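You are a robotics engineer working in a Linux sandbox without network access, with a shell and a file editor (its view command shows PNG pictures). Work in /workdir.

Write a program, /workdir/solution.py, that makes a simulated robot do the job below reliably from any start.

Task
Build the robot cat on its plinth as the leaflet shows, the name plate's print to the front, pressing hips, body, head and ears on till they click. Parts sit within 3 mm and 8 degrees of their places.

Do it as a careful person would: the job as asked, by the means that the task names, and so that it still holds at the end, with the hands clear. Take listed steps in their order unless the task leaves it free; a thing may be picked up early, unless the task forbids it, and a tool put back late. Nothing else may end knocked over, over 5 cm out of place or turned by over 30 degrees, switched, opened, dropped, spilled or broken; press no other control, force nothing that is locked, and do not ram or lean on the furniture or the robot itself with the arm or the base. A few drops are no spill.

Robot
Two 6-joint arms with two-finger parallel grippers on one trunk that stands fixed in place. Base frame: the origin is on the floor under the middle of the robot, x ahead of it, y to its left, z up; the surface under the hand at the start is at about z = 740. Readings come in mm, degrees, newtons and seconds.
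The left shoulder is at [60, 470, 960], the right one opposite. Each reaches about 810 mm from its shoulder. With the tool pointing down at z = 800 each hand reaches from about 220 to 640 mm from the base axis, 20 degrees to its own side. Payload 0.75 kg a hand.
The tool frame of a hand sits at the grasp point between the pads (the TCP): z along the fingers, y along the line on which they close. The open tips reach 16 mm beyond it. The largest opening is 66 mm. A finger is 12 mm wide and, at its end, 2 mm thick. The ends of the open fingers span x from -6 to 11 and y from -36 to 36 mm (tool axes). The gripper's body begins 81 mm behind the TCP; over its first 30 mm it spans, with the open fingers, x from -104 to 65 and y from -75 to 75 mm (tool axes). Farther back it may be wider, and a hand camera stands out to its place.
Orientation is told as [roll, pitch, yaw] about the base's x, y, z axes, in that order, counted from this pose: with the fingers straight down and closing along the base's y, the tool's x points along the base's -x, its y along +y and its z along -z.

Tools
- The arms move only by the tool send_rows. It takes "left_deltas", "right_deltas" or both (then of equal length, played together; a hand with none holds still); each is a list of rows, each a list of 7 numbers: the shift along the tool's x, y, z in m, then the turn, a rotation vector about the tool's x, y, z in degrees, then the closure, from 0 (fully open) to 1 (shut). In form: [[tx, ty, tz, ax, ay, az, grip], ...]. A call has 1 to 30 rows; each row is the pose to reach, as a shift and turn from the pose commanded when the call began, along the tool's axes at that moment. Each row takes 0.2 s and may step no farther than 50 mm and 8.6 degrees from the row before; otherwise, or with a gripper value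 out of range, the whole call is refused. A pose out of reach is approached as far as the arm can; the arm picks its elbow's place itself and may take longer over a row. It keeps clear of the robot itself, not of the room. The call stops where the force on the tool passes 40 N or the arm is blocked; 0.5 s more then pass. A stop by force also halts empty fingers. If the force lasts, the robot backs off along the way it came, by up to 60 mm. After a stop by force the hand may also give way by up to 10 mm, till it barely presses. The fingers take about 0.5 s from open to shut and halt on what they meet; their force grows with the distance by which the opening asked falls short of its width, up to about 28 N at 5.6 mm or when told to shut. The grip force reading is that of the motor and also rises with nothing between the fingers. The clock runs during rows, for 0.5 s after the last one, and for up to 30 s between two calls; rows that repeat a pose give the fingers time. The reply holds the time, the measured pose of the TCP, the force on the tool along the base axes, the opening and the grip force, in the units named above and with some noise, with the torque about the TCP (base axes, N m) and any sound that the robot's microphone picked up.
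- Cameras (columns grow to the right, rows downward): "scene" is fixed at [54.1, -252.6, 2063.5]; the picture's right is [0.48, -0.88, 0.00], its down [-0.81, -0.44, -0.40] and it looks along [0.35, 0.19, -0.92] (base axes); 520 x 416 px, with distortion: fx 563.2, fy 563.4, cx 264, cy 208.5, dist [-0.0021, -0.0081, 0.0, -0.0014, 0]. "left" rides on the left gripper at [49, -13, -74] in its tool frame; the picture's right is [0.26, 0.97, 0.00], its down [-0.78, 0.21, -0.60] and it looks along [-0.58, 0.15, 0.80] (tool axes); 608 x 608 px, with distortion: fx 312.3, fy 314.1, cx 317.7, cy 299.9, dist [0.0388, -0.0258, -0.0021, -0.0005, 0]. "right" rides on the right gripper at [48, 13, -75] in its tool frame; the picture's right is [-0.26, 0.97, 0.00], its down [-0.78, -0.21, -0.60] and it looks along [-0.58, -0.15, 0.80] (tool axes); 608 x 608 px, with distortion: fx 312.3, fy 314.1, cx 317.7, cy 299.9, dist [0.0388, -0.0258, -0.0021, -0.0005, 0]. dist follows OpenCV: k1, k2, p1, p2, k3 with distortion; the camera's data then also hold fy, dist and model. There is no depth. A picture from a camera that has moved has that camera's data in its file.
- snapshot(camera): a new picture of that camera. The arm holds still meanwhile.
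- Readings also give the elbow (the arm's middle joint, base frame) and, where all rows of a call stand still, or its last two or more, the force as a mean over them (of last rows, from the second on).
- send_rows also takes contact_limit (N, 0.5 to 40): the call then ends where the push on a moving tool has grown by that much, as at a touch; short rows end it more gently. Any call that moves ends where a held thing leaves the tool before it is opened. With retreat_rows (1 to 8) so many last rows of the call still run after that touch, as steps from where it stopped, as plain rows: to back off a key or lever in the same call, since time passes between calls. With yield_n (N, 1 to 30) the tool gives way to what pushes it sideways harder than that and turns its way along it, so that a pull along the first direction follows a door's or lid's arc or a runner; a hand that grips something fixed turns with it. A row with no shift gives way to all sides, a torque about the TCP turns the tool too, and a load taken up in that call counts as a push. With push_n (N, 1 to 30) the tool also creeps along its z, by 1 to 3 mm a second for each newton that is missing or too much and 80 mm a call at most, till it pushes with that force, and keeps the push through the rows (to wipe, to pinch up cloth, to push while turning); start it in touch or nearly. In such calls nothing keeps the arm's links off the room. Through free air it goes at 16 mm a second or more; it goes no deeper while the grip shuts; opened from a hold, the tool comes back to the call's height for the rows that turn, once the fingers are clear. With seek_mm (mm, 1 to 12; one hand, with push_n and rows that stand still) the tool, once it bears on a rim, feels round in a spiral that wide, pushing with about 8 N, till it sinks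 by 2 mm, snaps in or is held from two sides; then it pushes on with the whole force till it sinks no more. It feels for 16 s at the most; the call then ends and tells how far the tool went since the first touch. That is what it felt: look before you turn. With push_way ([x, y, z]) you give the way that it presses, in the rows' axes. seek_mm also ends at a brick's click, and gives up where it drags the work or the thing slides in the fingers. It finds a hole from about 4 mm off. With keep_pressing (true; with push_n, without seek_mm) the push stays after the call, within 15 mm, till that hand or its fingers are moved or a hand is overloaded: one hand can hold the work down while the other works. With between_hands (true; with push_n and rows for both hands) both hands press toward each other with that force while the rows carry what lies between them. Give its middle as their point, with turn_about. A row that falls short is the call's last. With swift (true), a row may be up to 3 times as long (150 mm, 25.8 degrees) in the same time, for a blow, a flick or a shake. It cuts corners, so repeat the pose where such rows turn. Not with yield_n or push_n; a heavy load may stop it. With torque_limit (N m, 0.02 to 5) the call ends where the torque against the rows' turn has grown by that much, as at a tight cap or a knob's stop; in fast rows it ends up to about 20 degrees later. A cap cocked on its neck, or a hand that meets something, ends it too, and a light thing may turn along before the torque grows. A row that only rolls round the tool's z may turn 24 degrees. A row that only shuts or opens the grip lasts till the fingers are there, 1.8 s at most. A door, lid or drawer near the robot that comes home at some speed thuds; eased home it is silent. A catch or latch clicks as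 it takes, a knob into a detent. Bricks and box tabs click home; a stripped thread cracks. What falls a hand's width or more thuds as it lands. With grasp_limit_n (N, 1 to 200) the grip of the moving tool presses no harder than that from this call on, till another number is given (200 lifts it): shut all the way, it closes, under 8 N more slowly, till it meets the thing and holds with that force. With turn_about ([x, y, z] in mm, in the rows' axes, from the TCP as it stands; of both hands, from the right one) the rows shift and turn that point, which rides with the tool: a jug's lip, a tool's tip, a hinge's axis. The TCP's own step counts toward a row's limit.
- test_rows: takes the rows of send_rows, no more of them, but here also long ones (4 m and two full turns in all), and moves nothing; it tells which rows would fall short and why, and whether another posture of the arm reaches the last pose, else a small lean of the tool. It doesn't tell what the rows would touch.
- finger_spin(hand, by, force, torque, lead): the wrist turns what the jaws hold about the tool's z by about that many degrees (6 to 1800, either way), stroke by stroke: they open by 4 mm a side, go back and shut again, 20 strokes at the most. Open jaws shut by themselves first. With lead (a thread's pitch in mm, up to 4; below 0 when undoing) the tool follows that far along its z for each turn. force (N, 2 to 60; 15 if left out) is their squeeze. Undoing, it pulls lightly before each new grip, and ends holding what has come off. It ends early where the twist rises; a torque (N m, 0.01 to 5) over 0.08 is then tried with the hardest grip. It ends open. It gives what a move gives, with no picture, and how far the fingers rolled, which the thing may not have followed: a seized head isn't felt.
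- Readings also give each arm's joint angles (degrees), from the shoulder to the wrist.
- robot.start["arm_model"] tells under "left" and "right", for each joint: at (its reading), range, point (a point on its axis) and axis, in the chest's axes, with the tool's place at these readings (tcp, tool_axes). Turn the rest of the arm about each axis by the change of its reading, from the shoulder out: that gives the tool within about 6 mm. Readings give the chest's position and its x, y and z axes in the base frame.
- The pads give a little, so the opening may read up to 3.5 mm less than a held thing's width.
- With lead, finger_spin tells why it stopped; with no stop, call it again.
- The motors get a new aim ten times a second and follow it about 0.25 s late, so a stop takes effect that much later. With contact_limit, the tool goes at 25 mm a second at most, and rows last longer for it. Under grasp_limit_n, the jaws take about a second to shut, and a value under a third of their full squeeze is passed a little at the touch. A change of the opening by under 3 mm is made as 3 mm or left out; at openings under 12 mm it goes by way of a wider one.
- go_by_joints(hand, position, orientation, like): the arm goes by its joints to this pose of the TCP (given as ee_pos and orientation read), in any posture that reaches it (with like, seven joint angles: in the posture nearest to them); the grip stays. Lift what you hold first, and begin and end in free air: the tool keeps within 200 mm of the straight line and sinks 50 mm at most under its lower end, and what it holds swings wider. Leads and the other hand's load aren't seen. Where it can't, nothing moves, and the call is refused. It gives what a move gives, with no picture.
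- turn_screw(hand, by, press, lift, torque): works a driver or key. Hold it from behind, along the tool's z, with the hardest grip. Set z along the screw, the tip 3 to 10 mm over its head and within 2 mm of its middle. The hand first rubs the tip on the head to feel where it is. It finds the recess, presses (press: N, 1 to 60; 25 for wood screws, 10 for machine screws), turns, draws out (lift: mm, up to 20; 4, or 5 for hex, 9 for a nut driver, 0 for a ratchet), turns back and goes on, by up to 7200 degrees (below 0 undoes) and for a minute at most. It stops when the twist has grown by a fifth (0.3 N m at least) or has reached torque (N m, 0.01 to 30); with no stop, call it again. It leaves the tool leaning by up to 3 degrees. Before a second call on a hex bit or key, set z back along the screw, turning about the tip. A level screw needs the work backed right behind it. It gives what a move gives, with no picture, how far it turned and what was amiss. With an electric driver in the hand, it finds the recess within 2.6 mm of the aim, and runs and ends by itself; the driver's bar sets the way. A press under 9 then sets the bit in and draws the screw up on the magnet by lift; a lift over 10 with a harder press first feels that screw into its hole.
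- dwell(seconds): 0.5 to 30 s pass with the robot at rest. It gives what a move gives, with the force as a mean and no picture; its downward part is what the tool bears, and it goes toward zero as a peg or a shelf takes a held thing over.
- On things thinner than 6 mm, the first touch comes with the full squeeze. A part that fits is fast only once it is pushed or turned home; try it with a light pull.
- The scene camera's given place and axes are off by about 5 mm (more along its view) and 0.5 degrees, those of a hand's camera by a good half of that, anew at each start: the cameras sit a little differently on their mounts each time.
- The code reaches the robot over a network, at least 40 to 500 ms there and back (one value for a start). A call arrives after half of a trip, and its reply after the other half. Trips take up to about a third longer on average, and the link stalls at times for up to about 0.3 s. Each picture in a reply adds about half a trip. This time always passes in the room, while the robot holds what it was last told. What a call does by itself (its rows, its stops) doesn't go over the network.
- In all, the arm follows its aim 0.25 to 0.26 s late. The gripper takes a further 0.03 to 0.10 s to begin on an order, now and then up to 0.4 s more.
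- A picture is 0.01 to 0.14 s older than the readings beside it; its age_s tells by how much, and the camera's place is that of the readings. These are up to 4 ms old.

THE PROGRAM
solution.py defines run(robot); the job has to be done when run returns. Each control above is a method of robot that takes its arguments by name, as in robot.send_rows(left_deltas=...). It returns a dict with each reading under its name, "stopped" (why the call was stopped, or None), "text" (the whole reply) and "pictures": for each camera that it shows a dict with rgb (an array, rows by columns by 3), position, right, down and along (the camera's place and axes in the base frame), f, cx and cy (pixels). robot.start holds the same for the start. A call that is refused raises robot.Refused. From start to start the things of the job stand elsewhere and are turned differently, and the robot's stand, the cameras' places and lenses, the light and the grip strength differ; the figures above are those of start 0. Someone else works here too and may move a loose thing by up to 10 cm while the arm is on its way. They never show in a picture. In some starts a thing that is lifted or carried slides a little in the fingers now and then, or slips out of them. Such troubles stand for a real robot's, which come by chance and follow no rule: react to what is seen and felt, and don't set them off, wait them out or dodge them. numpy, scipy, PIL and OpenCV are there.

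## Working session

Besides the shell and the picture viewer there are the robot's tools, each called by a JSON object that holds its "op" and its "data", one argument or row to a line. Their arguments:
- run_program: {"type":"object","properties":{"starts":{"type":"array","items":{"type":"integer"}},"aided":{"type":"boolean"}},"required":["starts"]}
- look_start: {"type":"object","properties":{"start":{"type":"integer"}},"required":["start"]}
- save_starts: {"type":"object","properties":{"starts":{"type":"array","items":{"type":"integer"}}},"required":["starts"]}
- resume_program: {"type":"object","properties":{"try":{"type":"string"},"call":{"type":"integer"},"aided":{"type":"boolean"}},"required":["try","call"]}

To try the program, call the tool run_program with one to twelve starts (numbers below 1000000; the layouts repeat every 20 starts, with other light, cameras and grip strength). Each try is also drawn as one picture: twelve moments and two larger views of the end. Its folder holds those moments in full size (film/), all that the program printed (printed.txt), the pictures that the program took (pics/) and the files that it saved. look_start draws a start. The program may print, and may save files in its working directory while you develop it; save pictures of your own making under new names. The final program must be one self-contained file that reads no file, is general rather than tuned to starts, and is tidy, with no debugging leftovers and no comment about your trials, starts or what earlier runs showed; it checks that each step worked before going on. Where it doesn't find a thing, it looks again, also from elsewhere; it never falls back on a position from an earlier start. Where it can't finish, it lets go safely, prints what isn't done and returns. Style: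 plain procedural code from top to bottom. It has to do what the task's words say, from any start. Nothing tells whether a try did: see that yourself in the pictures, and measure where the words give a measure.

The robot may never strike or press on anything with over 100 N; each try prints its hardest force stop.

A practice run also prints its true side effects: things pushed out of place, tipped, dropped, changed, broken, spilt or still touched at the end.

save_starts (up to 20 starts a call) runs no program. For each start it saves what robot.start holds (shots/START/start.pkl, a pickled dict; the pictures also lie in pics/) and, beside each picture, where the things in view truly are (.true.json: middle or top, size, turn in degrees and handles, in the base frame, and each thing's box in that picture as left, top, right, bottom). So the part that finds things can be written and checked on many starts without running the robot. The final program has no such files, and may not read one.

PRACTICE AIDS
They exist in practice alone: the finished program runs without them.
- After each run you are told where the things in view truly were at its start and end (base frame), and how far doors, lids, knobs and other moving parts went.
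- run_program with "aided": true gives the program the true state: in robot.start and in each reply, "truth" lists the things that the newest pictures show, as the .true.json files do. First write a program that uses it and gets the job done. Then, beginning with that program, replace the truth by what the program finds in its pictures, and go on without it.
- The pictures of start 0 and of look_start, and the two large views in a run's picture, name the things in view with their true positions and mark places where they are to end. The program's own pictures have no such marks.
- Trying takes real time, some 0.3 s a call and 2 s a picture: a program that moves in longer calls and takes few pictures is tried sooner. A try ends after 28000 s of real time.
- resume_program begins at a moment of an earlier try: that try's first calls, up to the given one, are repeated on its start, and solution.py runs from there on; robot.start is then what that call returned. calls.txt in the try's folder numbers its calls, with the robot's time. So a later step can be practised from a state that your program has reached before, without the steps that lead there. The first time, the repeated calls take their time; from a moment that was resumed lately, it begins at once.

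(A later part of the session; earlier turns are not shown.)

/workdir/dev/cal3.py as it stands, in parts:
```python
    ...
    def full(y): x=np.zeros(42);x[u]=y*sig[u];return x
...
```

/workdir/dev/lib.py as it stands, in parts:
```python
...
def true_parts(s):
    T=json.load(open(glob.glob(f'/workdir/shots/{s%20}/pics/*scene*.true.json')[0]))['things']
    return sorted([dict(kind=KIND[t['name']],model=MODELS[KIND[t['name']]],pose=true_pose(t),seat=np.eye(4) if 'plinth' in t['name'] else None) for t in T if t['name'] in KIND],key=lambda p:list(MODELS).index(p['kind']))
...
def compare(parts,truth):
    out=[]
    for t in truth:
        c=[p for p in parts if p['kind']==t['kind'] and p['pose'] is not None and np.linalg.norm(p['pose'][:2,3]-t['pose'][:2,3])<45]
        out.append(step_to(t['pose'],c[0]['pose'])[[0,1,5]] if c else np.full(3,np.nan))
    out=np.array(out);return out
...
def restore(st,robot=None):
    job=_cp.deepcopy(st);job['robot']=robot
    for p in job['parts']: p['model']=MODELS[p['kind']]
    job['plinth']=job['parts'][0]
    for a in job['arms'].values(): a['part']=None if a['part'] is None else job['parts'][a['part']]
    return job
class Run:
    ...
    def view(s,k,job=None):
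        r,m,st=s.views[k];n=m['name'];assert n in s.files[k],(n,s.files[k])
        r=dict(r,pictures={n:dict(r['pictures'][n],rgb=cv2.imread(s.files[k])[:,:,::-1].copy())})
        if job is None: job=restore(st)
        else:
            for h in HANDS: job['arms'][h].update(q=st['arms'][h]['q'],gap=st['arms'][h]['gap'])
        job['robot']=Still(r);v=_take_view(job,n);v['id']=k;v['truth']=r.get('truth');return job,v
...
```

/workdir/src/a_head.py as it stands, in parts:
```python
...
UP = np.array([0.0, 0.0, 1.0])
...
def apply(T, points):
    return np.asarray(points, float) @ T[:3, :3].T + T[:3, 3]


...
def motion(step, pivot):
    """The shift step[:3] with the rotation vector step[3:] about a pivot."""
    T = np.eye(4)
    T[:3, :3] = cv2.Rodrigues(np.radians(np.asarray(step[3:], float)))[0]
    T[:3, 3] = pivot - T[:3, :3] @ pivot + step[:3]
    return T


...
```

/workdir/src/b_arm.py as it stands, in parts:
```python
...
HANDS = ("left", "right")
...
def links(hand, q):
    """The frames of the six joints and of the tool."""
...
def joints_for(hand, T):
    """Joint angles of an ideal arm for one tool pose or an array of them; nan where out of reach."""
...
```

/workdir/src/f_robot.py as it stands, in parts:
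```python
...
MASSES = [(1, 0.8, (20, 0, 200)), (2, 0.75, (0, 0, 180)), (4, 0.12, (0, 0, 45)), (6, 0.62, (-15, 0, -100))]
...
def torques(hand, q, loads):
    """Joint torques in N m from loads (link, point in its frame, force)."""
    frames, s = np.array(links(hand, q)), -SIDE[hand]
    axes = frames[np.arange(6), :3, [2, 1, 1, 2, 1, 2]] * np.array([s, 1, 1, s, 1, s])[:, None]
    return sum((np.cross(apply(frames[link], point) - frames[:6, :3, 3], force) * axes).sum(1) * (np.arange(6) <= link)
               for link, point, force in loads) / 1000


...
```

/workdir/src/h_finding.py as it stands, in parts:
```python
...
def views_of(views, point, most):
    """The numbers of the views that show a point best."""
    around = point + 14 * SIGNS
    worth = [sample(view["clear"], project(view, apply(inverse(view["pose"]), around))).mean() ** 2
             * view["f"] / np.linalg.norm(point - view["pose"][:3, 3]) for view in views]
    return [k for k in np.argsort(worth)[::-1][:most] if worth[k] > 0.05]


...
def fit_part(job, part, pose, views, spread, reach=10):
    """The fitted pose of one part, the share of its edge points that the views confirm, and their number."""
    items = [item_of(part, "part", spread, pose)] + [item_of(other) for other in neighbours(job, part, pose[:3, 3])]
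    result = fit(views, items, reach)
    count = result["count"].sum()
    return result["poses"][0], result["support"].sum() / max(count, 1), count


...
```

```bash
cd /workdir && cat > dev/t3.py <<'E'
exec(open('/workdir/dev/lib.py').read())
for n in ('010_start22','010_start12','010_start7'):
  R=Run(n)
  for h in HANDS:
    D=[];prev=None
    for i,e in enumerate(R.log):
        if e[0]=='send_rows': rows=np.array(list(e[1].values())[0]);rep=e[2]
        if e[0]=='sent' and e[1]['hand']==h:
            d=e[1];q=d['q']
            if prev is not None and len(rows)<22:
                C=np.array([prev]+[joints_for(h,links(h,prev)[-1]@motion(r[:6]*[1e3,1e3,1e3,1,1,1],np.zeros(3))) for r in rows])
                if np.abs(C[-1]-d['cmd']).max()<.01:
                    way=np.sign(q-d['q0'])*(np.abs(q-d['q0'])>.3);way*=(np.sign(C[-1]-C[-2])*way>=0)
                    D.append(dict(t=d['t'],q=q,e=q-d['cmd'],way=way,w=torques(h,q,[(l,c,-9.81*m*UP) for l,m,c in MASSES]),dq=q-d['q0'],last=C[-1]-C[-2],held=d['held']))
            prev=d['cmd']
    out=[]
    for j in (0,1,2,4):
        S=[d for d in D if d['way'][j]];A=np.array([[-d['way'][j],d['w'][j],1] for d in S]);b=np.array([d['e'][j] for d in S]);k=np.ones(len(b),bool)
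        for _ in range(3): x=np.linalg.lstsq(A[k],b[k],rcond=None)[0];r=b-A@x;k=np.abs(r)<3*1.48*np.median(np.abs(r))
        for d,v in zip(S,r): d.setdefault('r',np.full(6,np.nan))[j]=v
        out.append('%s s%.2f ac%.2f'%(x,r[k].std(),np.corrcoef(r[k][1:],r[k][:-1])[0,1]))
    print(n[-2:],h[0],' '.join(out))
    if n=='010_start22' and h=='right':
        for d in D:
            if d['way'][2] and (420<d['t']<460 or 540<d['t']<640): print(d['t'],'q',d['q'][[1,2]].round(),'dq',d['dq'][[1,2,4]],'last',d['last'][[1,2]],'r',d['r'][[1,2,4]])
E
python dev/t3.py
```

```text
22 l [ 0.16  0.   -0.02] s0.15 ac0.06 [ 1.35  0.25 -0.49] s0.29 ac0.25 [0.39 0.07 0.03] s0.46 ac-0.02 [0.23 0.02 0.08] s0.36 ac0.11
22 r [0.17 0.   0.02] s0.10 ac-0.06 [1.29 0.19 0.01] s0.21 ac0.11 [ 0.42 -0.1   0.55] s0.46 ac0.17 [0.13 0.1  0.1 ] s0.36 ac-0.05
426.4 q [46. 78.] dq [ 5.21  1.02 -6.15] last [1.09 0.08] r [ 0.05 -0.04  0.31]
431.1 q [40. 78.] dq [-5.65 -0.43  5.9 ] last [-0.99 -0.27] r [-0.31  0.48 -0.24]
437.6 q [55. 42.] dq [-0.52  3.36 -3.11] last [-0.98  3.71] r [ 0.43 -0.32  0.22]
440.0 q [54. 43.] dq [-0.35  0.68 -0.46] last [-0.27  0.23] r [ 0.04  0.42 -0.25]
441.0 q [54. 42.] dq [ 0.12 -0.67  0.55] last [ 1.85 -1.15] r [ nan 0.05 0.07]
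444.0 q [54. 44.] dq [ 0.22  2.34 -2.7 ] last [0.13 0.28] r [  nan  0.83 -0.77]
448.9 q [55. 43.] dq [ 0.11 -0.9   0.99] last [0. 0.] r [  nan -1.21  1.08]
451.0 q [55. 43.] dq [-0.   -0.48  0.54] last [0. 0.] r [  nan -0.78  0.62]
452.4 q [55. 42.] dq [-0.03 -0.64  0.47] last [0. 0.] r [  nan -0.95  0.55]
454.1 q [54. 39.] dq [-0.94 -3.04  3.8 ] last [-0.22 -1.17] r [ 0.05  0.36 -0.33]
458.8 q [-17. 115.] dq [-70.68  75.87   0.63] last [-1.74  2.11] r [-0.06 -0.18   nan]
540.5 q [38. 79.] dq [ 54.71 -36.02 -15.56] last [ 1.16 -0.76] r [ 0.12 -0.25  0.32]
542.3 q [38. 79.] dq [-0.09  0.59 -0.12] last [-0.2   0.76] r [  nan -0.34   nan]
544.4 q [43. 81.] dq [ 4.96  1.56 -5.78] last [1.07 0.14] r [ 0.03 -0.01  0.13]
547.8 q [38. 80.] dq [-5.09 -1.22  5.68] last [-0.93 -0.4 ] r [ 0.04  0.19 -0.38]
551.3 q [28. 76.] dq [-10.03  -3.3   -3.92] last [-0.38 -0.12] r [ 0.34 -0.01  0.31]
553.4 q [28. 78.] dq [-0.46  2.54 -2.61] last [-0.26  2.  ] r [-0.07  0.44 -0.3 ]
555.8 q [28. 78.] dq [ 0.25 -0.55  0.37] last [ 0.23 -0.52] r [  nan  0.29 -0.32]
557.5 q [29. 79.] dq [ 0.74  1.04 -1.44] last [0.19 0.28] r [ 0.1  -0.06  0.04]
560.2 q [32. 82.] dq [ 2.83  3.19 -5.76] last [0.39 0.39] r [ 0.09 -0.36  0.31]
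561.6 q [31. 82.] dq [-0.21  0.48 -0.68] last [0.56 0.37] r [  nan -0.41 -0.26]
568.2 q [29. 81.] dq [-2.08 -1.77  3.45] last [-0.58 -0.69] r [-0.1   0.45 -0.38]
573.7 q [38. 82.] dq [ 8.78  2.19 -6.4 ] last [0.26 0.18] r [-0.25  0.49 -0.05]
577.7 q [44. 83.] dq [ 0.17 -0.73 -0.42] last [ 0.19 -0.53] r [  nan  0.07 -0.1 ]
578.7 q [44. 83.] dq [0.07 0.3  0.07] last [-1.15  1.08] r [ nan 0.14  nan]
582.7 q [39. 82.] dq [-5.51 -0.43  5.77] last [-1.02 -0.26] r [-0.01  0.48 -0.58]
589.5 q [45. 44.] dq [-0.95  3.21 -2.47] last [-1.07  3.54] r [ 0.24 -0.29  0.23]
591.4 q [45. 46.] dq [-0.07  2.1  -1.83] last [-0.09  0.45] r [  nan -0.28  0.3 ]
593.4 q [45. 49.] dq [ 0.02  3.26 -3.45] last [0.32 0.49] r [  nan  0.07 -0.09]
596.2 q [45. 49.] dq [-0.05 -0.69  0.62] last [0. 0.] r [  nan -0.98  0.69]
599.7 q [45. 48.] dq [ 0.03 -0.7   0.45] last [0. 0.] r [  nan -0.99  0.52]
601.2 q [45. 43.] dq [-0.1  -4.61  4.5 ] last [ 0.53 -1.72] r [  nan  0.41 -0.45]
606.3 q [53. 52.] dq [  8.71   9.49 -34.42] last [0.21 0.32] r [-0.21  0.13  0.28]
609.0 q [58. 54.] dq [ 4.09  2.02 -5.7 ] last [1.02 0.1 ] r [-0.42  0.46  0.1 ]
610.2 q [58. 53.] dq [ 0.41 -0.82  0.26] last [ 0.46 -0.44] r [-0.14 -0.01   nan]
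611.2 q [58. 53.] dq [ 0.04  0.36 -0.33] last [-0.97  1.12] r [ nan 0.08 0.03]
614.6 q [53. 53.] dq [-4.55 -0.56  4.93] last [-0.78 -0.46] r [-0.11  1.12 -0.59]
619.5 q [29. 69.] dq [-24.06  17.04   8.61] last [0.19 1.12] r [  nan -0.42   nan]
621.5 q [29. 71.] dq [-0.12  1.22 -1.35] last [-0.73  1.97] r [  nan -0.69  0.89]
622.7 q [29. 71.] dq [-0.3   0.62 -0.54] last [-0.61  0.75] r [  nan -0.17  0.41]
625.5 q [29. 73.] dq [ 0.17  1.24 -1.4 ] last [0.14 0.34] r [  nan -0.23  0.23]
627.5 q [29. 73.] dq [ 0.03  0.65 -0.88] last [0.11 0.15] r [  nan -0.35  0.39]
631.6 q [29. 74.] dq [ 0.11  0.68 -0.71] last [0.41 0.35] r [  nan -0.94   nan]
638.4 q [28. 71.] dq [-1.15 -3.3   3.88] last [-0.3  -1.12] r [ 0.15  0.24 -0.19]
12 l [ 0.12  0.   -0.02] s0.10 ac0.08 [ 1.23  0.18 -0.07] s0.24 ac0.07 [0.33 0.1  0.05] s0.32 ac0.30 [ 0.16  0.76 -0.06] s0.28 ac0.12
12 r [ 0.22  0.   -0.07] s0.42 ac-0.31 [1.23 0.18 0.07] s0.19 ac0.09 [0.46 0.06 0.26] s0.35 ac0.02 [ 0.15  1.16 -0.15] s0.36 ac-0.16
t7 l [0.1  0.   0.11] s0.09 ac-0.05 [ 1.23  0.22 -0.29] s0.19 ac-0.06 [ 0.36 -0.02  0.46] s0.27 ac-0.01 [ 0.24  0.88 -0.1 ] s0.27 ac-0.25
t7 r [ 0.26  0.   -0.12] s0.30 ac0.48 [ 1.34  0.2  -0.18] s0.21 ac0.02 [ 0.29 -0.02  0.44] s0.29 ac0.13 [ 0.11  1.16 -0.03] s0.22 ac0.05
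```

```bash
cd /workdir && cat > dev/t3.py <<'E'
exec(open('/workdir/dev/lib.py').read())
time.sleep=lambda s:None
for n in sorted(glob.glob('runs/010*')+glob.glob('runs/009*')+glob.glob('runs/008*13')):
    R=Run(n[5:]);m,st=R.marks[0];job=restore(st);N=sum(v[1]['t']<=m['t'] for v in R.views)
    V=[R.view(k,job)[1] for k in range(N)];T=true_parts(R.start);out=[]
    e=compare(job['parts'],T)
    for p in job['parts']:
        if p['kind'] in('leg','hips','tail'): continue
        near=[V[k] for k in views_of(V,apply(p['pose'],p['model']['middle']),5)];mid=apply(p['pose'],p['model']['solids'][0]['middle'])
        f=[fit_part(job,p,motion([0,0,0,0,0,a],mid)@p['pose'],near,(2,2,0,0,0,4),7) for a in(0,180)]
        out.append('%s %3.0f'%(p['kind'][:4],(f[0][1]-.45)*f[0][2]-(f[1][1]-.45)*f[1][2]))
    print(n[5:],' '.join(out),np.abs(e[:-2]).max(0))
E
python dev/t3.py
```

```text
008_start13 plin 535 head  96 boot  65 boot  65 coll  17 plat  -3 arm  59 arm  45 ear  44 ear  30 body 165 [6.63 1.7  0.72]
009_start16 plin 521 head 143 boot  42 boot  54 coll  15 plat  -1 arm  62 arm  49 ear  44 ear  28 body 168 [5.28 4.13 1.08]
009_start4 plin 380 head 144 boot  67 boot  88 coll   9 plat   2 arm  57 arm  46 ear  11 ear  26 body 170 [3.78 0.59 1.37]
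009_start9 plin 446 head 147 boot  73 boot  46 coll   3 plat  11 arm  69 arm  48 ear  26 ear  15 body 105 [3.63 0.78 0.93]
010_start12 plin 388 head 157 boot  49 boot  70 coll  13 plat  30 arm  69 arm  53 ear   5 ear   9 body 122 [4.21 1.71 1.36]
010_start21 plin 444 head 140 boot  70 boot  53 coll   1 plat   5 arm  37 arm  69 ear   4 ear  39 body 173 [ 11.31   4.8  179.61]
010_start22 plin 473 head 103 boot  38 boot  67 coll  17 plat   7 arm  36 arm  52 ear  12 ear  21 body 147 [5.83 2.42 0.77]
010_start38 plin 411 head 151 boot  67 boot  65 coll  13 plat  16 arm  40 arm  36 ear  23 ear  30 body 126 [5.78 1.78 0.88]
010_start4 plin 421 head 148 boot  75 boot  67 coll  14 plat   4 arm  69 arm  55 ear  29 ear  10 body 163 [3.68 0.61 1.48]
010_start7 plin 380 head 159 boot  67 boot  74 coll   8 plat   4 arm  42 arm  35 ear   1 ear  22 body 116 [1.48 1.6  0.83]
```

```bash
cd /workdir && wc -l src/*.py dev/*.py && cat src/a_head.py src/b_arm.py src/c_solids.py src/d_parts.py
```

```text
    77 src/a_head.py
    37 src/b_arm.py
   109 src/c_solids.py
   110 src/d_parts.py
   201 src/e_vision.py
   176 src/f_robot.py
   107 src/g_paths.py
   293 src/h_finding.py
   130 src/i_plan.py
    75 src/j_carry.py
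    78 src/k_fetch.py
    83 src/l_build.py
     8 src/z_run.py
    62 dev/base0.py
     8 dev/build.py
    44 dev/cal0.py
    74 dev/cal1.py
    10 dev/cal2.py
    40 dev/cal3.py
    25 dev/crop.py
     9 dev/ed.py
    26 dev/ex1.py
    51 dev/ex2.py
    26 dev/ex3.py
    33 dev/ex4.py
     5 dev/ex5.py
    40 dev/ex6.py
     9 dev/ex7.py
    49 dev/fing.py
    30 dev/fric.py
    46 dev/geo.py
    42 dev/kin.py
    14 dev/lay.py
    18 dev/lay2.py
     9 dev/leaf.py
    80 dev/lib.py
    66 dev/path0.py
     7 dev/pics.py
    49 dev/rec.py
    28 dev/t.py
    13 dev/t2.py
    12 dev/t3.py
  2409 total
"""Builds the robot cat on its plinth with two arms.

Lengths are in mm, angles in degrees, poses are 4 x 4 matrices in the base frame.
A part's own frame sits in the middle of its underside: x to the right as seen
from the front, y to the back, z up.
"""
import itertools
import time

import cv2
import numpy as np
from scipy.spatial import ConvexHull

TABLE = 740.0
UP = np.array([0.0, 0.0, 1.0])


# ---------------------------------------------------------------- poses

def shift(x, y, z):
    T = np.eye(4)
    T[:3, 3] = x, y, z
    return T


def turn(axis, degrees):
    c, s = np.cos(np.radians(degrees)), np.sin(np.radians(degrees))
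    i, j = (axis + 1) % 3, (axis + 2) % 3
    T = np.eye(4)
    T[i, i] = T[j, j] = c
    T[i, j], T[j, i] = -s, s
    return T


def frame(x, y, z, origin):
    T = np.eye(4)
    T[:3] = np.array([x, y, z, origin]).T
    return T


def inverse(T):
    V = np.eye(4)
    V[:3, :3] = T[:3, :3].T
    V[:3, 3] = -T[:3, 3] @ T[:3, :3]
    return V


def apply(T, points):
    return np.asarray(points, float) @ T[:3, :3].T + T[:3, 3]


def unit(v):
    return v / (np.linalg.norm(v, axis=-1, keepdims=True) + 1e-12)


def motion(step, pivot):
    """The shift step[:3] with the rotation vector step[3:] about a pivot."""
    T = np.eye(4)
    T[:3, :3] = cv2.Rodrigues(np.radians(np.asarray(step[3:], float)))[0]
    T[:3, 3] = pivot - T[:3, :3] @ pivot + step[:3]
    return T


def step_to(A, B):
    """Shift and rotation vector that take pose A to pose B."""
    R = B[:3, :3] @ A[:3, :3].T
    return np.r_[B[:3, 3] - A[:3, 3], np.degrees(cv2.Rodrigues(R)[0].ravel())]


def wrap(degrees):
    return (degrees + 180.0) % 360.0 - 180.0


def heading(v):
    return np.degrees(np.arctan2(v[1], v[0]))


# ---------------------------------------------------------------- arm kinematics

HANDS = ("left", "right")
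SIDE = {"left": 1.0, "right": -1.0}
OTHER = {"left": "right", "right": "left"}
UPPER_ARM, CRANK, FOREARM, HAND_LENGTH = 300.0, 59.55, 300.0, 199.75
SHOULDER = {"left": np.array([60.0, 470.0, 960.0]), "right": np.array([60.0, -470.0, 960.0])}


def links(hand, q):
    """The frames of the six joints and of the tool."""
    s = -SIDE[hand]
    frames = [shift(*SHOULDER[hand]) @ turn(2, s * q[0])]
    for step in (turn(1, q[1]), shift(CRANK, 0, UPPER_ARM) @ turn(1, q[2]), shift(0, 0, FOREARM) @ turn(2, s * q[3]),
                 turn(1, q[4]), turn(2, s * q[5]), shift(0, 0, HAND_LENGTH)):
        frames.append(frames[-1] @ step)
    return frames


def joints_for(hand, T):
    """Joint angles of an ideal arm for one tool pose or an array of them; nan where out of reach."""
    s, R = -SIDE[hand], T[..., :3, :3]
    wrist = T[..., :3, 3] - R[..., 2] * HAND_LENGTH - SHOULDER[hand]
    a, d = np.hypot(UPPER_ARM, CRANK), np.linalg.norm(wrist, axis=-1)
    d = np.where((d < a + FOREARM) & (d > 50), d, np.nan)
    swing = np.arctan2(wrist[..., 1], wrist[..., 0])
    lean = np.arccos(wrist[..., 2] / d) - np.arccos((a * a + d * d - FOREARM ** 2) / (2 * a * d))
    bend = np.pi - np.arccos((a * a + FOREARM ** 2 - d * d) / (2 * a * FOREARM))
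    crank = np.arctan2(CRANK, UPPER_ARM)
    z = np.stack([np.cos(swing) * np.sin(lean + bend), np.sin(swing) * np.sin(lean + bend), np.cos(lean + bend)], -1)
    y = np.stack([-np.sin(swing), np.cos(swing), 0 * swing], -1)
    M = np.stack([np.cross(y, z), y, z], -2) @ R
    return np.degrees(np.stack([s * swing, lean - crank, bend + crank, s * np.arctan2(M[..., 1, 2], M[..., 0, 2]),
                                np.arccos(np.clip(M[..., 2, 2], -1, 1)),
                                s * np.arctan2(M[..., 2, 1], -M[..., 2, 0])], -1))


# ---------------------------------------------------------------- solid models

PRINT, RED, ORANGE, BRASS, GREEN, BLUE, WHITE, GREY, DARK, STEEL = range(10)
SIGNS = np.array(list(itertools.product((-1.0, 1.0), repeat=3)))
WAYS = unit(np.array([w for w in itertools.product((-1.0, 0.0, 1.0), repeat=3) if any(w)]))


def block(x, y, z, width, depth, height, radius=0.0):
    """Corner points of a block with rounded edges whose underside's middle is x, y, z."""
    a, b = (g.ravel() for g in np.meshgrid(*[np.radians([0, 22.5, 45, 67.5, 90])] * 2))
    corner = np.c_[np.cos(a) * np.cos(b), np.sin(a) * np.cos(b), np.sin(b)][:21 if radius else 1]
    corner = (corner - 1) * radius + np.array([width, depth, height]) / 2
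    return (SIGNS[:, None] * corner).reshape(-1, 3) + [x, y, z + height / 2]


def ball(x, y, z, radius):
    return block(x, y, z - radius, 2 * radius, 2 * radius, 2 * radius, radius - 0.01)


def peg(x, y, z, width, depth, height, bevel, lead):
    """A square peg that narrows by bevel a side over its last lead."""
    return np.vstack([block(x, y, z, width, depth, height - lead),
                      block(x, y, z + 1, width - 2 * bevel, depth - 2 * bevel, height - 1)])


def loop(axis, middle, first, second, radius=0.0):
    """Points round a rounded rectangle that lies across an axis."""
    points = []
    for quarter, (u, v) in enumerate(((1, 1), (-1, 1), (-1, -1), (1, -1))):
        for a in np.radians(90 * quarter + np.linspace(0, 90, 7 if radius else 1)):
            flat = [u * (first / 2 - radius) + radius * np.cos(a), v * (second / 2 - radius) + radius * np.sin(a)]
            points.append(np.insert(flat, axis, 0.0) + middle)
    return np.array(points)


def circle(axis, middle, diameter):
    return loop(axis, middle, diameter, diameter, diameter / 2)


def box(pose, low, high):
    """An obstacle: the way into its frame, and its half sizes."""
    low, high = np.asarray(low, float), np.asarray(high, float)
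    return inverse(pose @ shift(*(low + high) / 2)), (high - low) / 2


def surface_dots(solids, marks, count=300):
    """Evenly spread points of the unprinted surface, with normals as long as the area that each stands for."""
    hulls = [ConvexHull(cloud) for _, cloud in solids]
    corners = np.vstack([hull.points[hull.simplices] for hull in hulls])
    normals = np.vstack([hull.equations[:, :3] for hull in hulls])
    area = np.cumsum(np.linalg.norm(np.cross(corners[:, 1] - corners[:, 0], corners[:, 2] - corners[:, 0]), axis=1)) / 2
    k = np.searchsorted(area, (np.arange(count) + 0.5) / count * area[-1])
    dots = np.einsum("ni,nij->nj", np.random.default_rng(0).dirichlet([1, 1, 1], count), corners[k])
    bare = np.ones(count, bool)
    for _, line in marks:
        bare &= ((dots < line.min(0) - 0.5) | (dots > line.max(0) + 0.5)).any(1)
    return dots[bare], normals[k][bare] * area[-1] / count


def make_model(solids, marks=()):
    """Edges and faces of convex solids (colour, points), and of lines on them (normal, points)."""
    edges, bodies, points = [], [], []
    for owner, (colour, cloud) in enumerate(solids):
        hull, first = ConvexHull(cloud), sum(map(len, points))
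        normals = hull.equations[:, :3]
        i, k = np.nonzero(hull.neighbors > np.arange(len(normals))[:, None])
        j = hull.neighbors[i, k]
        fold = (normals[i] * normals[j]).sum(1)
        ends = [hull.simplices[i, (k + n) % 3] + first for n in (1, 2)]
        edges.append(np.c_[ends[0], ends[1], normals[i], normals[j], fold < 0.9,
                           np.tile([colour, owner], (len(i), 1))][fold < 0.99999])
        planes = np.unique(hull.equations.round(4), axis=0)
        if len(planes) > 30:
            planes = np.c_[WAYS, -(cloud @ WAYS.T).max(0)]
        middle = (cloud.min(0) + cloud.max(0)) / 2
        bodies.append(dict(colour=colour, points=cloud[hull.vertices], planes=planes, middle=middle,
                           radius=np.linalg.norm(cloud - middle, axis=1).max()))
        points.append(cloud)
    for normal, line in marks:
        ends = np.arange(len(line)) + sum(map(len, points))
        edges.append(np.c_[ends, np.roll(ends, 1), np.tile([*normal, *normal, 1, PRINT, -1], (len(line), 1))])
        points.append(line)
    edges, paint = np.vstack(edges), solids[0][0]
    dots, facing = surface_dots([solid for solid in solids if solid[0] == paint], marks)
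    return dict(points=np.vstack(points), solids=bodies, ends=edges[:, :2].astype(int), one=edges[:, 2:5],
                other=edges[:, 5:8], sharp=edges[:, 8] > 0, colour=edges[:, 9].astype(int),
                owner=edges[:, 10].astype(int), paint=paint, dots=dots, facing=facing, middle=dots.mean(0))


def square_to(z):
    """A frame with this z axis."""
    x = np.eye(3)[np.argmin(np.abs(z))]
    x = unit(x - z * (x @ z))
    return frame(x, np.cross(z, x), z, np.zeros(3))


def rests(model):
    """The ways in which a model can lie on the table, upright first, with its middle over the origin."""
    points, found = model["points"] - model["middle"], []
    faces = ConvexHull(points).equations
    for up in [UP] + list(-faces[np.argsort(-faces[:, 3]), :3]):
        level = apply(inverse(square_to(up)), points)
        height = -level[:, 2].min()
        rocked = -(level @ unit(circle(2, UP, 0.3)).T).min(0)
        if not found or rocked.min() > height - 0.02 and all(T[2, :3] @ up < 0.97 for T in found):
            found.append(shift(0, 0, TABLE + height) @ inverse(square_to(up)) @ shift(*-model["middle"]))
    return found


# ---------------------------------------------------------------- the kit and the gripper

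FRONT = (0, -1, 0)
MODELS = {
    "plinth": make_model(
        [(DARK, block(0, 0, 2, 150, 128, 20, 3)), (DARK, block(0, 0, 0, 120, 100, 2)),
         (DARK, block(0, -49, 22, 40, 6, 8))] + [(STEEL, peg(x, 8, 22, 8, 8, 61, 1.3, 2.4)) for x in (-22, 22)]),
    "head": make_model(
        [(ORANGE, block(0, 0, 0, 76, 52, 54, 7.3))] + [(ORANGE, peg(x, 0, 54, 8, 8, 9, 1.5, 2.3)) for x in (-20, 20)],
        [(FRONT, loop(1, [0, -26, 25.7], 60.2, 38.2, 11.4))]
        + [(FRONT, circle(1, [x, -26, 30], 10.3)) for x in (-13.8, 13.8)]),
    "hips": make_model(
        [(BLUE, block(0, 0, 0, 78, 44, 22, 4.1)), (BLUE, peg(0, 0, 22, 24, 12, 14, 2, 3)),
         (BLUE, block(0, 34, 0, 22, 36, 7, 2)), (BLUE, peg(0, 40, 7, 8, 8, 14, 1.5, 2.4)),
         (STEEL, np.vstack([circle(1, [0, y, 11], 11.5) for y in (-22, -23.5)]))]),
    "boot": make_model(
        [(RED, block(0, 0, 0, 36, 52, 22, 5.2))] + [(WHITE, ball(x, -23.5, 10, 4)) for x in (-9, 0, 9)],
        [(UP, loop(2, [0, 10, 22], 8.6, 8.6))]),
    "collar": make_model(
        [(GREEN, block(0, 0, 0, 44, 40, 10, 3)), (STEEL, ball(0, -23.5, 5, 4.8))],
        [(UP, loop(2, [0, 0, 10], 12.6, 12.6))]),
    "plate": make_model(
        [(BRASS, block(0, 0, 0, 56, 16, 17.8))],
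        [(FRONT, loop(1, [-8.6, -8, 8.4], 11.3, 9.3)), (FRONT, loop(1, [7.1, -8, 8.4], 13.8, 9.3))]),
    "arm": make_model(
        [(ORANGE, block(0, 0, 0, 22, 28, 56, 3)),
         (STEEL, np.vstack([circle(0, [x, 0, 43.7], 16) for x in (11, 11.9)]))],
        [((-1, 0, 0), loop(0, [-11, 0, 23.9], 5.6, 47.8))]),
    "tail": make_model(
        [(ORANGE, block(0, 0, 0, 22, 22, 20, 3.1)),
         (ORANGE, np.vstack([circle(2, [0, -2.6, z], 11) for z in (19, 40.8)])),
         (ORANGE, np.vstack([circle(2, [0, 0, 0], 1) * [11, 12.8, 1] + end for end in ([0, -2.6, 40.8], [0, 13.4, 67.2])])),
         (WHITE, ball(0, 13.4, 67.2, 7))]),
    "ear": make_model(
        [(ORANGE, np.vstack([block(0, 0, 0, 26, 18, 10.2), block(0, 0, 1, 3.1, 18, 33)]))],
        [(FRONT, np.array([[x, -9, z] for x, z in ((-9, 3.2), (9, 3.2), (9, 10), (0, 27.6), (-9, 10))]))]),
    "body": make_model(
        [(WHITE, block(0, 0, 0, 66, 48, 62, 4.1)), (WHITE, peg(0, 0, 62, 12, 12, 24, 2, 3))]
        + [(WHITE, peg(x, 0, 16, 4, 12, 34, 1, 3)) for x in (-39, 39)],
        [(FRONT, loop(1, [0, -24, 29.7], 46, 40, 5)), (FRONT, circle(1, [-7.8, -24, 34.2], 21.5)),
         (FRONT, loop(1, [0, -24, 16.7], 37, 5))]),
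    "leg": make_model(
        [(GREY, np.vstack([circle(2, [0, 0, z], 25) for z in (0, 26)]))],
        [(UP, circle(2, [0, 0, 26], 12)), (-UP, circle(2, [0, 0, 0], 12))]),
}
RESTS = {kind: rests(model)[:2 if kind == "leg" else None] for kind, model in MODELS.items()}

# The leaflet's steps: each part with its seat in the plinth's frame.
STEPS = [("plate", shift(0, -49, 22)), ("boot", shift(-22, -2, 22)), ("boot", shift(22, -2, 22)),
         ("leg", shift(-22, 8, 44)), ("leg", shift(22, 8, 44)), ("hips", shift(0, 8, 70)), ("tail", shift(0, 48, 77)),
         ("body", shift(0, 8, 92)), ("arm", shift(-44.4, 8, 94) @ turn(2, 180)), ("arm", shift(44.4, 8, 94)),
         ("collar", shift(0, 8, 154)), ("head", shift(0, 8, 164)), ("ear", shift(-20, 8, 218)), ("ear", shift(20, 8, 218))]
# What each part goes onto, how far above its seat it first meets that, and which parts click.
BEARER = dict(plate="plinth", boot="plinth", leg="plinth", hips="plinth", tail="hips", body="hips", arm="body",
              collar="body", head="body", ear="head")
DEPTH = dict(plate=9, boot=61, leg=39, hips=13, tail=14, body=14, arm=48, collar=24, head=14, ear=9)
CLICKS = ("hips", "body", "head", "ear")

# Where a part can be pinched: the point, the line along which the fingers close, the width there, and a cost.
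WIDE, DEEP, HIGH = np.eye(3)
HOLDS = {
    "plinth": [((-22, 8, 50), DEEP, 8, 0), ((22, 8, 50), DEEP, 8, 0), ((0, 12, 42), WIDE, 52, 1), ((0, 8, 50), WIDE, 52, 3)],
    "plate": [((0, 0, 10), DEEP, 16, 0), ((0, 0, 10), WIDE, 56, 3), ((0, 0, 9), HIGH, 18, 1)],
    "boot": [((0, 0, 12), DEEP, 52, 0), ((0, 6, 12), WIDE, 36, 0), ((0, -8, 11), HIGH, 22, 0)],
    "leg": [((0, 0, 14), DEEP, 25, 0), ((0, 0, 14), WIDE, 25, 0)],
    "hips": [((0, 0, 32), DEEP, 12, 0), ((0, 0, 32), WIDE, 24, 0), ((0, 0, 17), DEEP, 44, 0.5)],
    "tail": [((0, 0, 11), WIDE, 22, 0), ((0, 0, 11), DEEP, 22, 0), ((0, -2.6, 31), WIDE, 11, 2),
             ((0, -2.6, 31), DEEP, 11, 2)],
    "body": [((0, 0, 48), DEEP, 48, 0), ((0, 0, 34), DEEP, 48, 0.3), ((0, 0, 72), WIDE, 12, 1), ((0, 0, 72), DEEP, 12, 1)],
    "arm": [((2, 0, 32), DEEP, 28, 0), ((2, 0, 44), DEEP, 28, 0.5), ((0, 0, 30), WIDE, 22, 1)],
    "collar": [((0, 0, 8), WIDE, 44, 0), ((-14, 0, 8), DEEP, 40, 2), ((14, 0, 8), DEEP, 40, 2)],
    "head": [((0, 0, 36), DEEP, 52, 0), ((0, 0, 63), WIDE, 48, 3)],
    "ear": [((0, 0, 13), DEEP, 18, 0), ((0, 0, 9), WIDE, 26, 2)],
}

# One finger's cross sections from its tip on: z, the span in x, and the span outward from the gap.
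FINGER = np.array([[16, -1.72, 8.24, 0, 1.8], [-30, -17.69, 17.55, 4.28, 21.56], [-50, -23, 28, 6, 25],
                   [-62, -23, 22, 7, 27], [-81, -23, 22, 7, 27]])
PAD = np.array([3.0, 0.0, 10.5])
WIDEST = 66.0
# Rail, hand camera, camera housing and wrist, as boxes in the tool's frame.
HOUSING = [((-28, -75, -111), (28, 75, -81)), ((20, -28, -105), (66, 28, -64)), ((-104, -25, -135), (-20, 25, -81)),
           ((-135, -25, -165), (-40, 25, -111)), ((-40, -40, -235), (40, 40, -111))]


def finger_points(sections, side, gap):
    return np.array([[x, side * (y + gap / 2), z] for z, *spans in sections for x in spans[:2] for y in spans[2:]])


def box_points(low, high, spacing):
    """A grid of points on the faces of a box."""
    lines = [np.linspace(a, b, int(np.ceil((b - a) / spacing)) + 1) for a, b in zip(low, high)]
    points = np.array(list(itertools.product(*lines)))
    return points[((points == low) | (points == high)).any(1)]


def gripper_probes():
    """Points of the shut gripper, the way each goes as it opens, and the room that each needs around it."""
    heights = np.array([16, 10, 3, -5, -15, -27, -40, -52, -68])
    sections = np.array([np.interp(-heights, -FINGER[:, 0], column) for column in FINGER.T]).T
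    rows = [[x, side * y, z, side / 2, (16 - z) / 30] for side in (-1, 1) for z, x0, x1, y0, y1 in sections
            for x in np.linspace(x0, x1, 2 + int((x1 - x0) / 13)) for y in (y0, y1)]
    rows += [[*point, 0, 4] for low, high in HOUSING for point in box_points(low, high, 30)]
    rows = np.array(rows)
    return rows[:, :3], rows[:, 3:4] * [0, 1, 0], rows[:, 4]


PROBES, PROBE_WAYS, PROBE_ROOM = gripper_probes()
```

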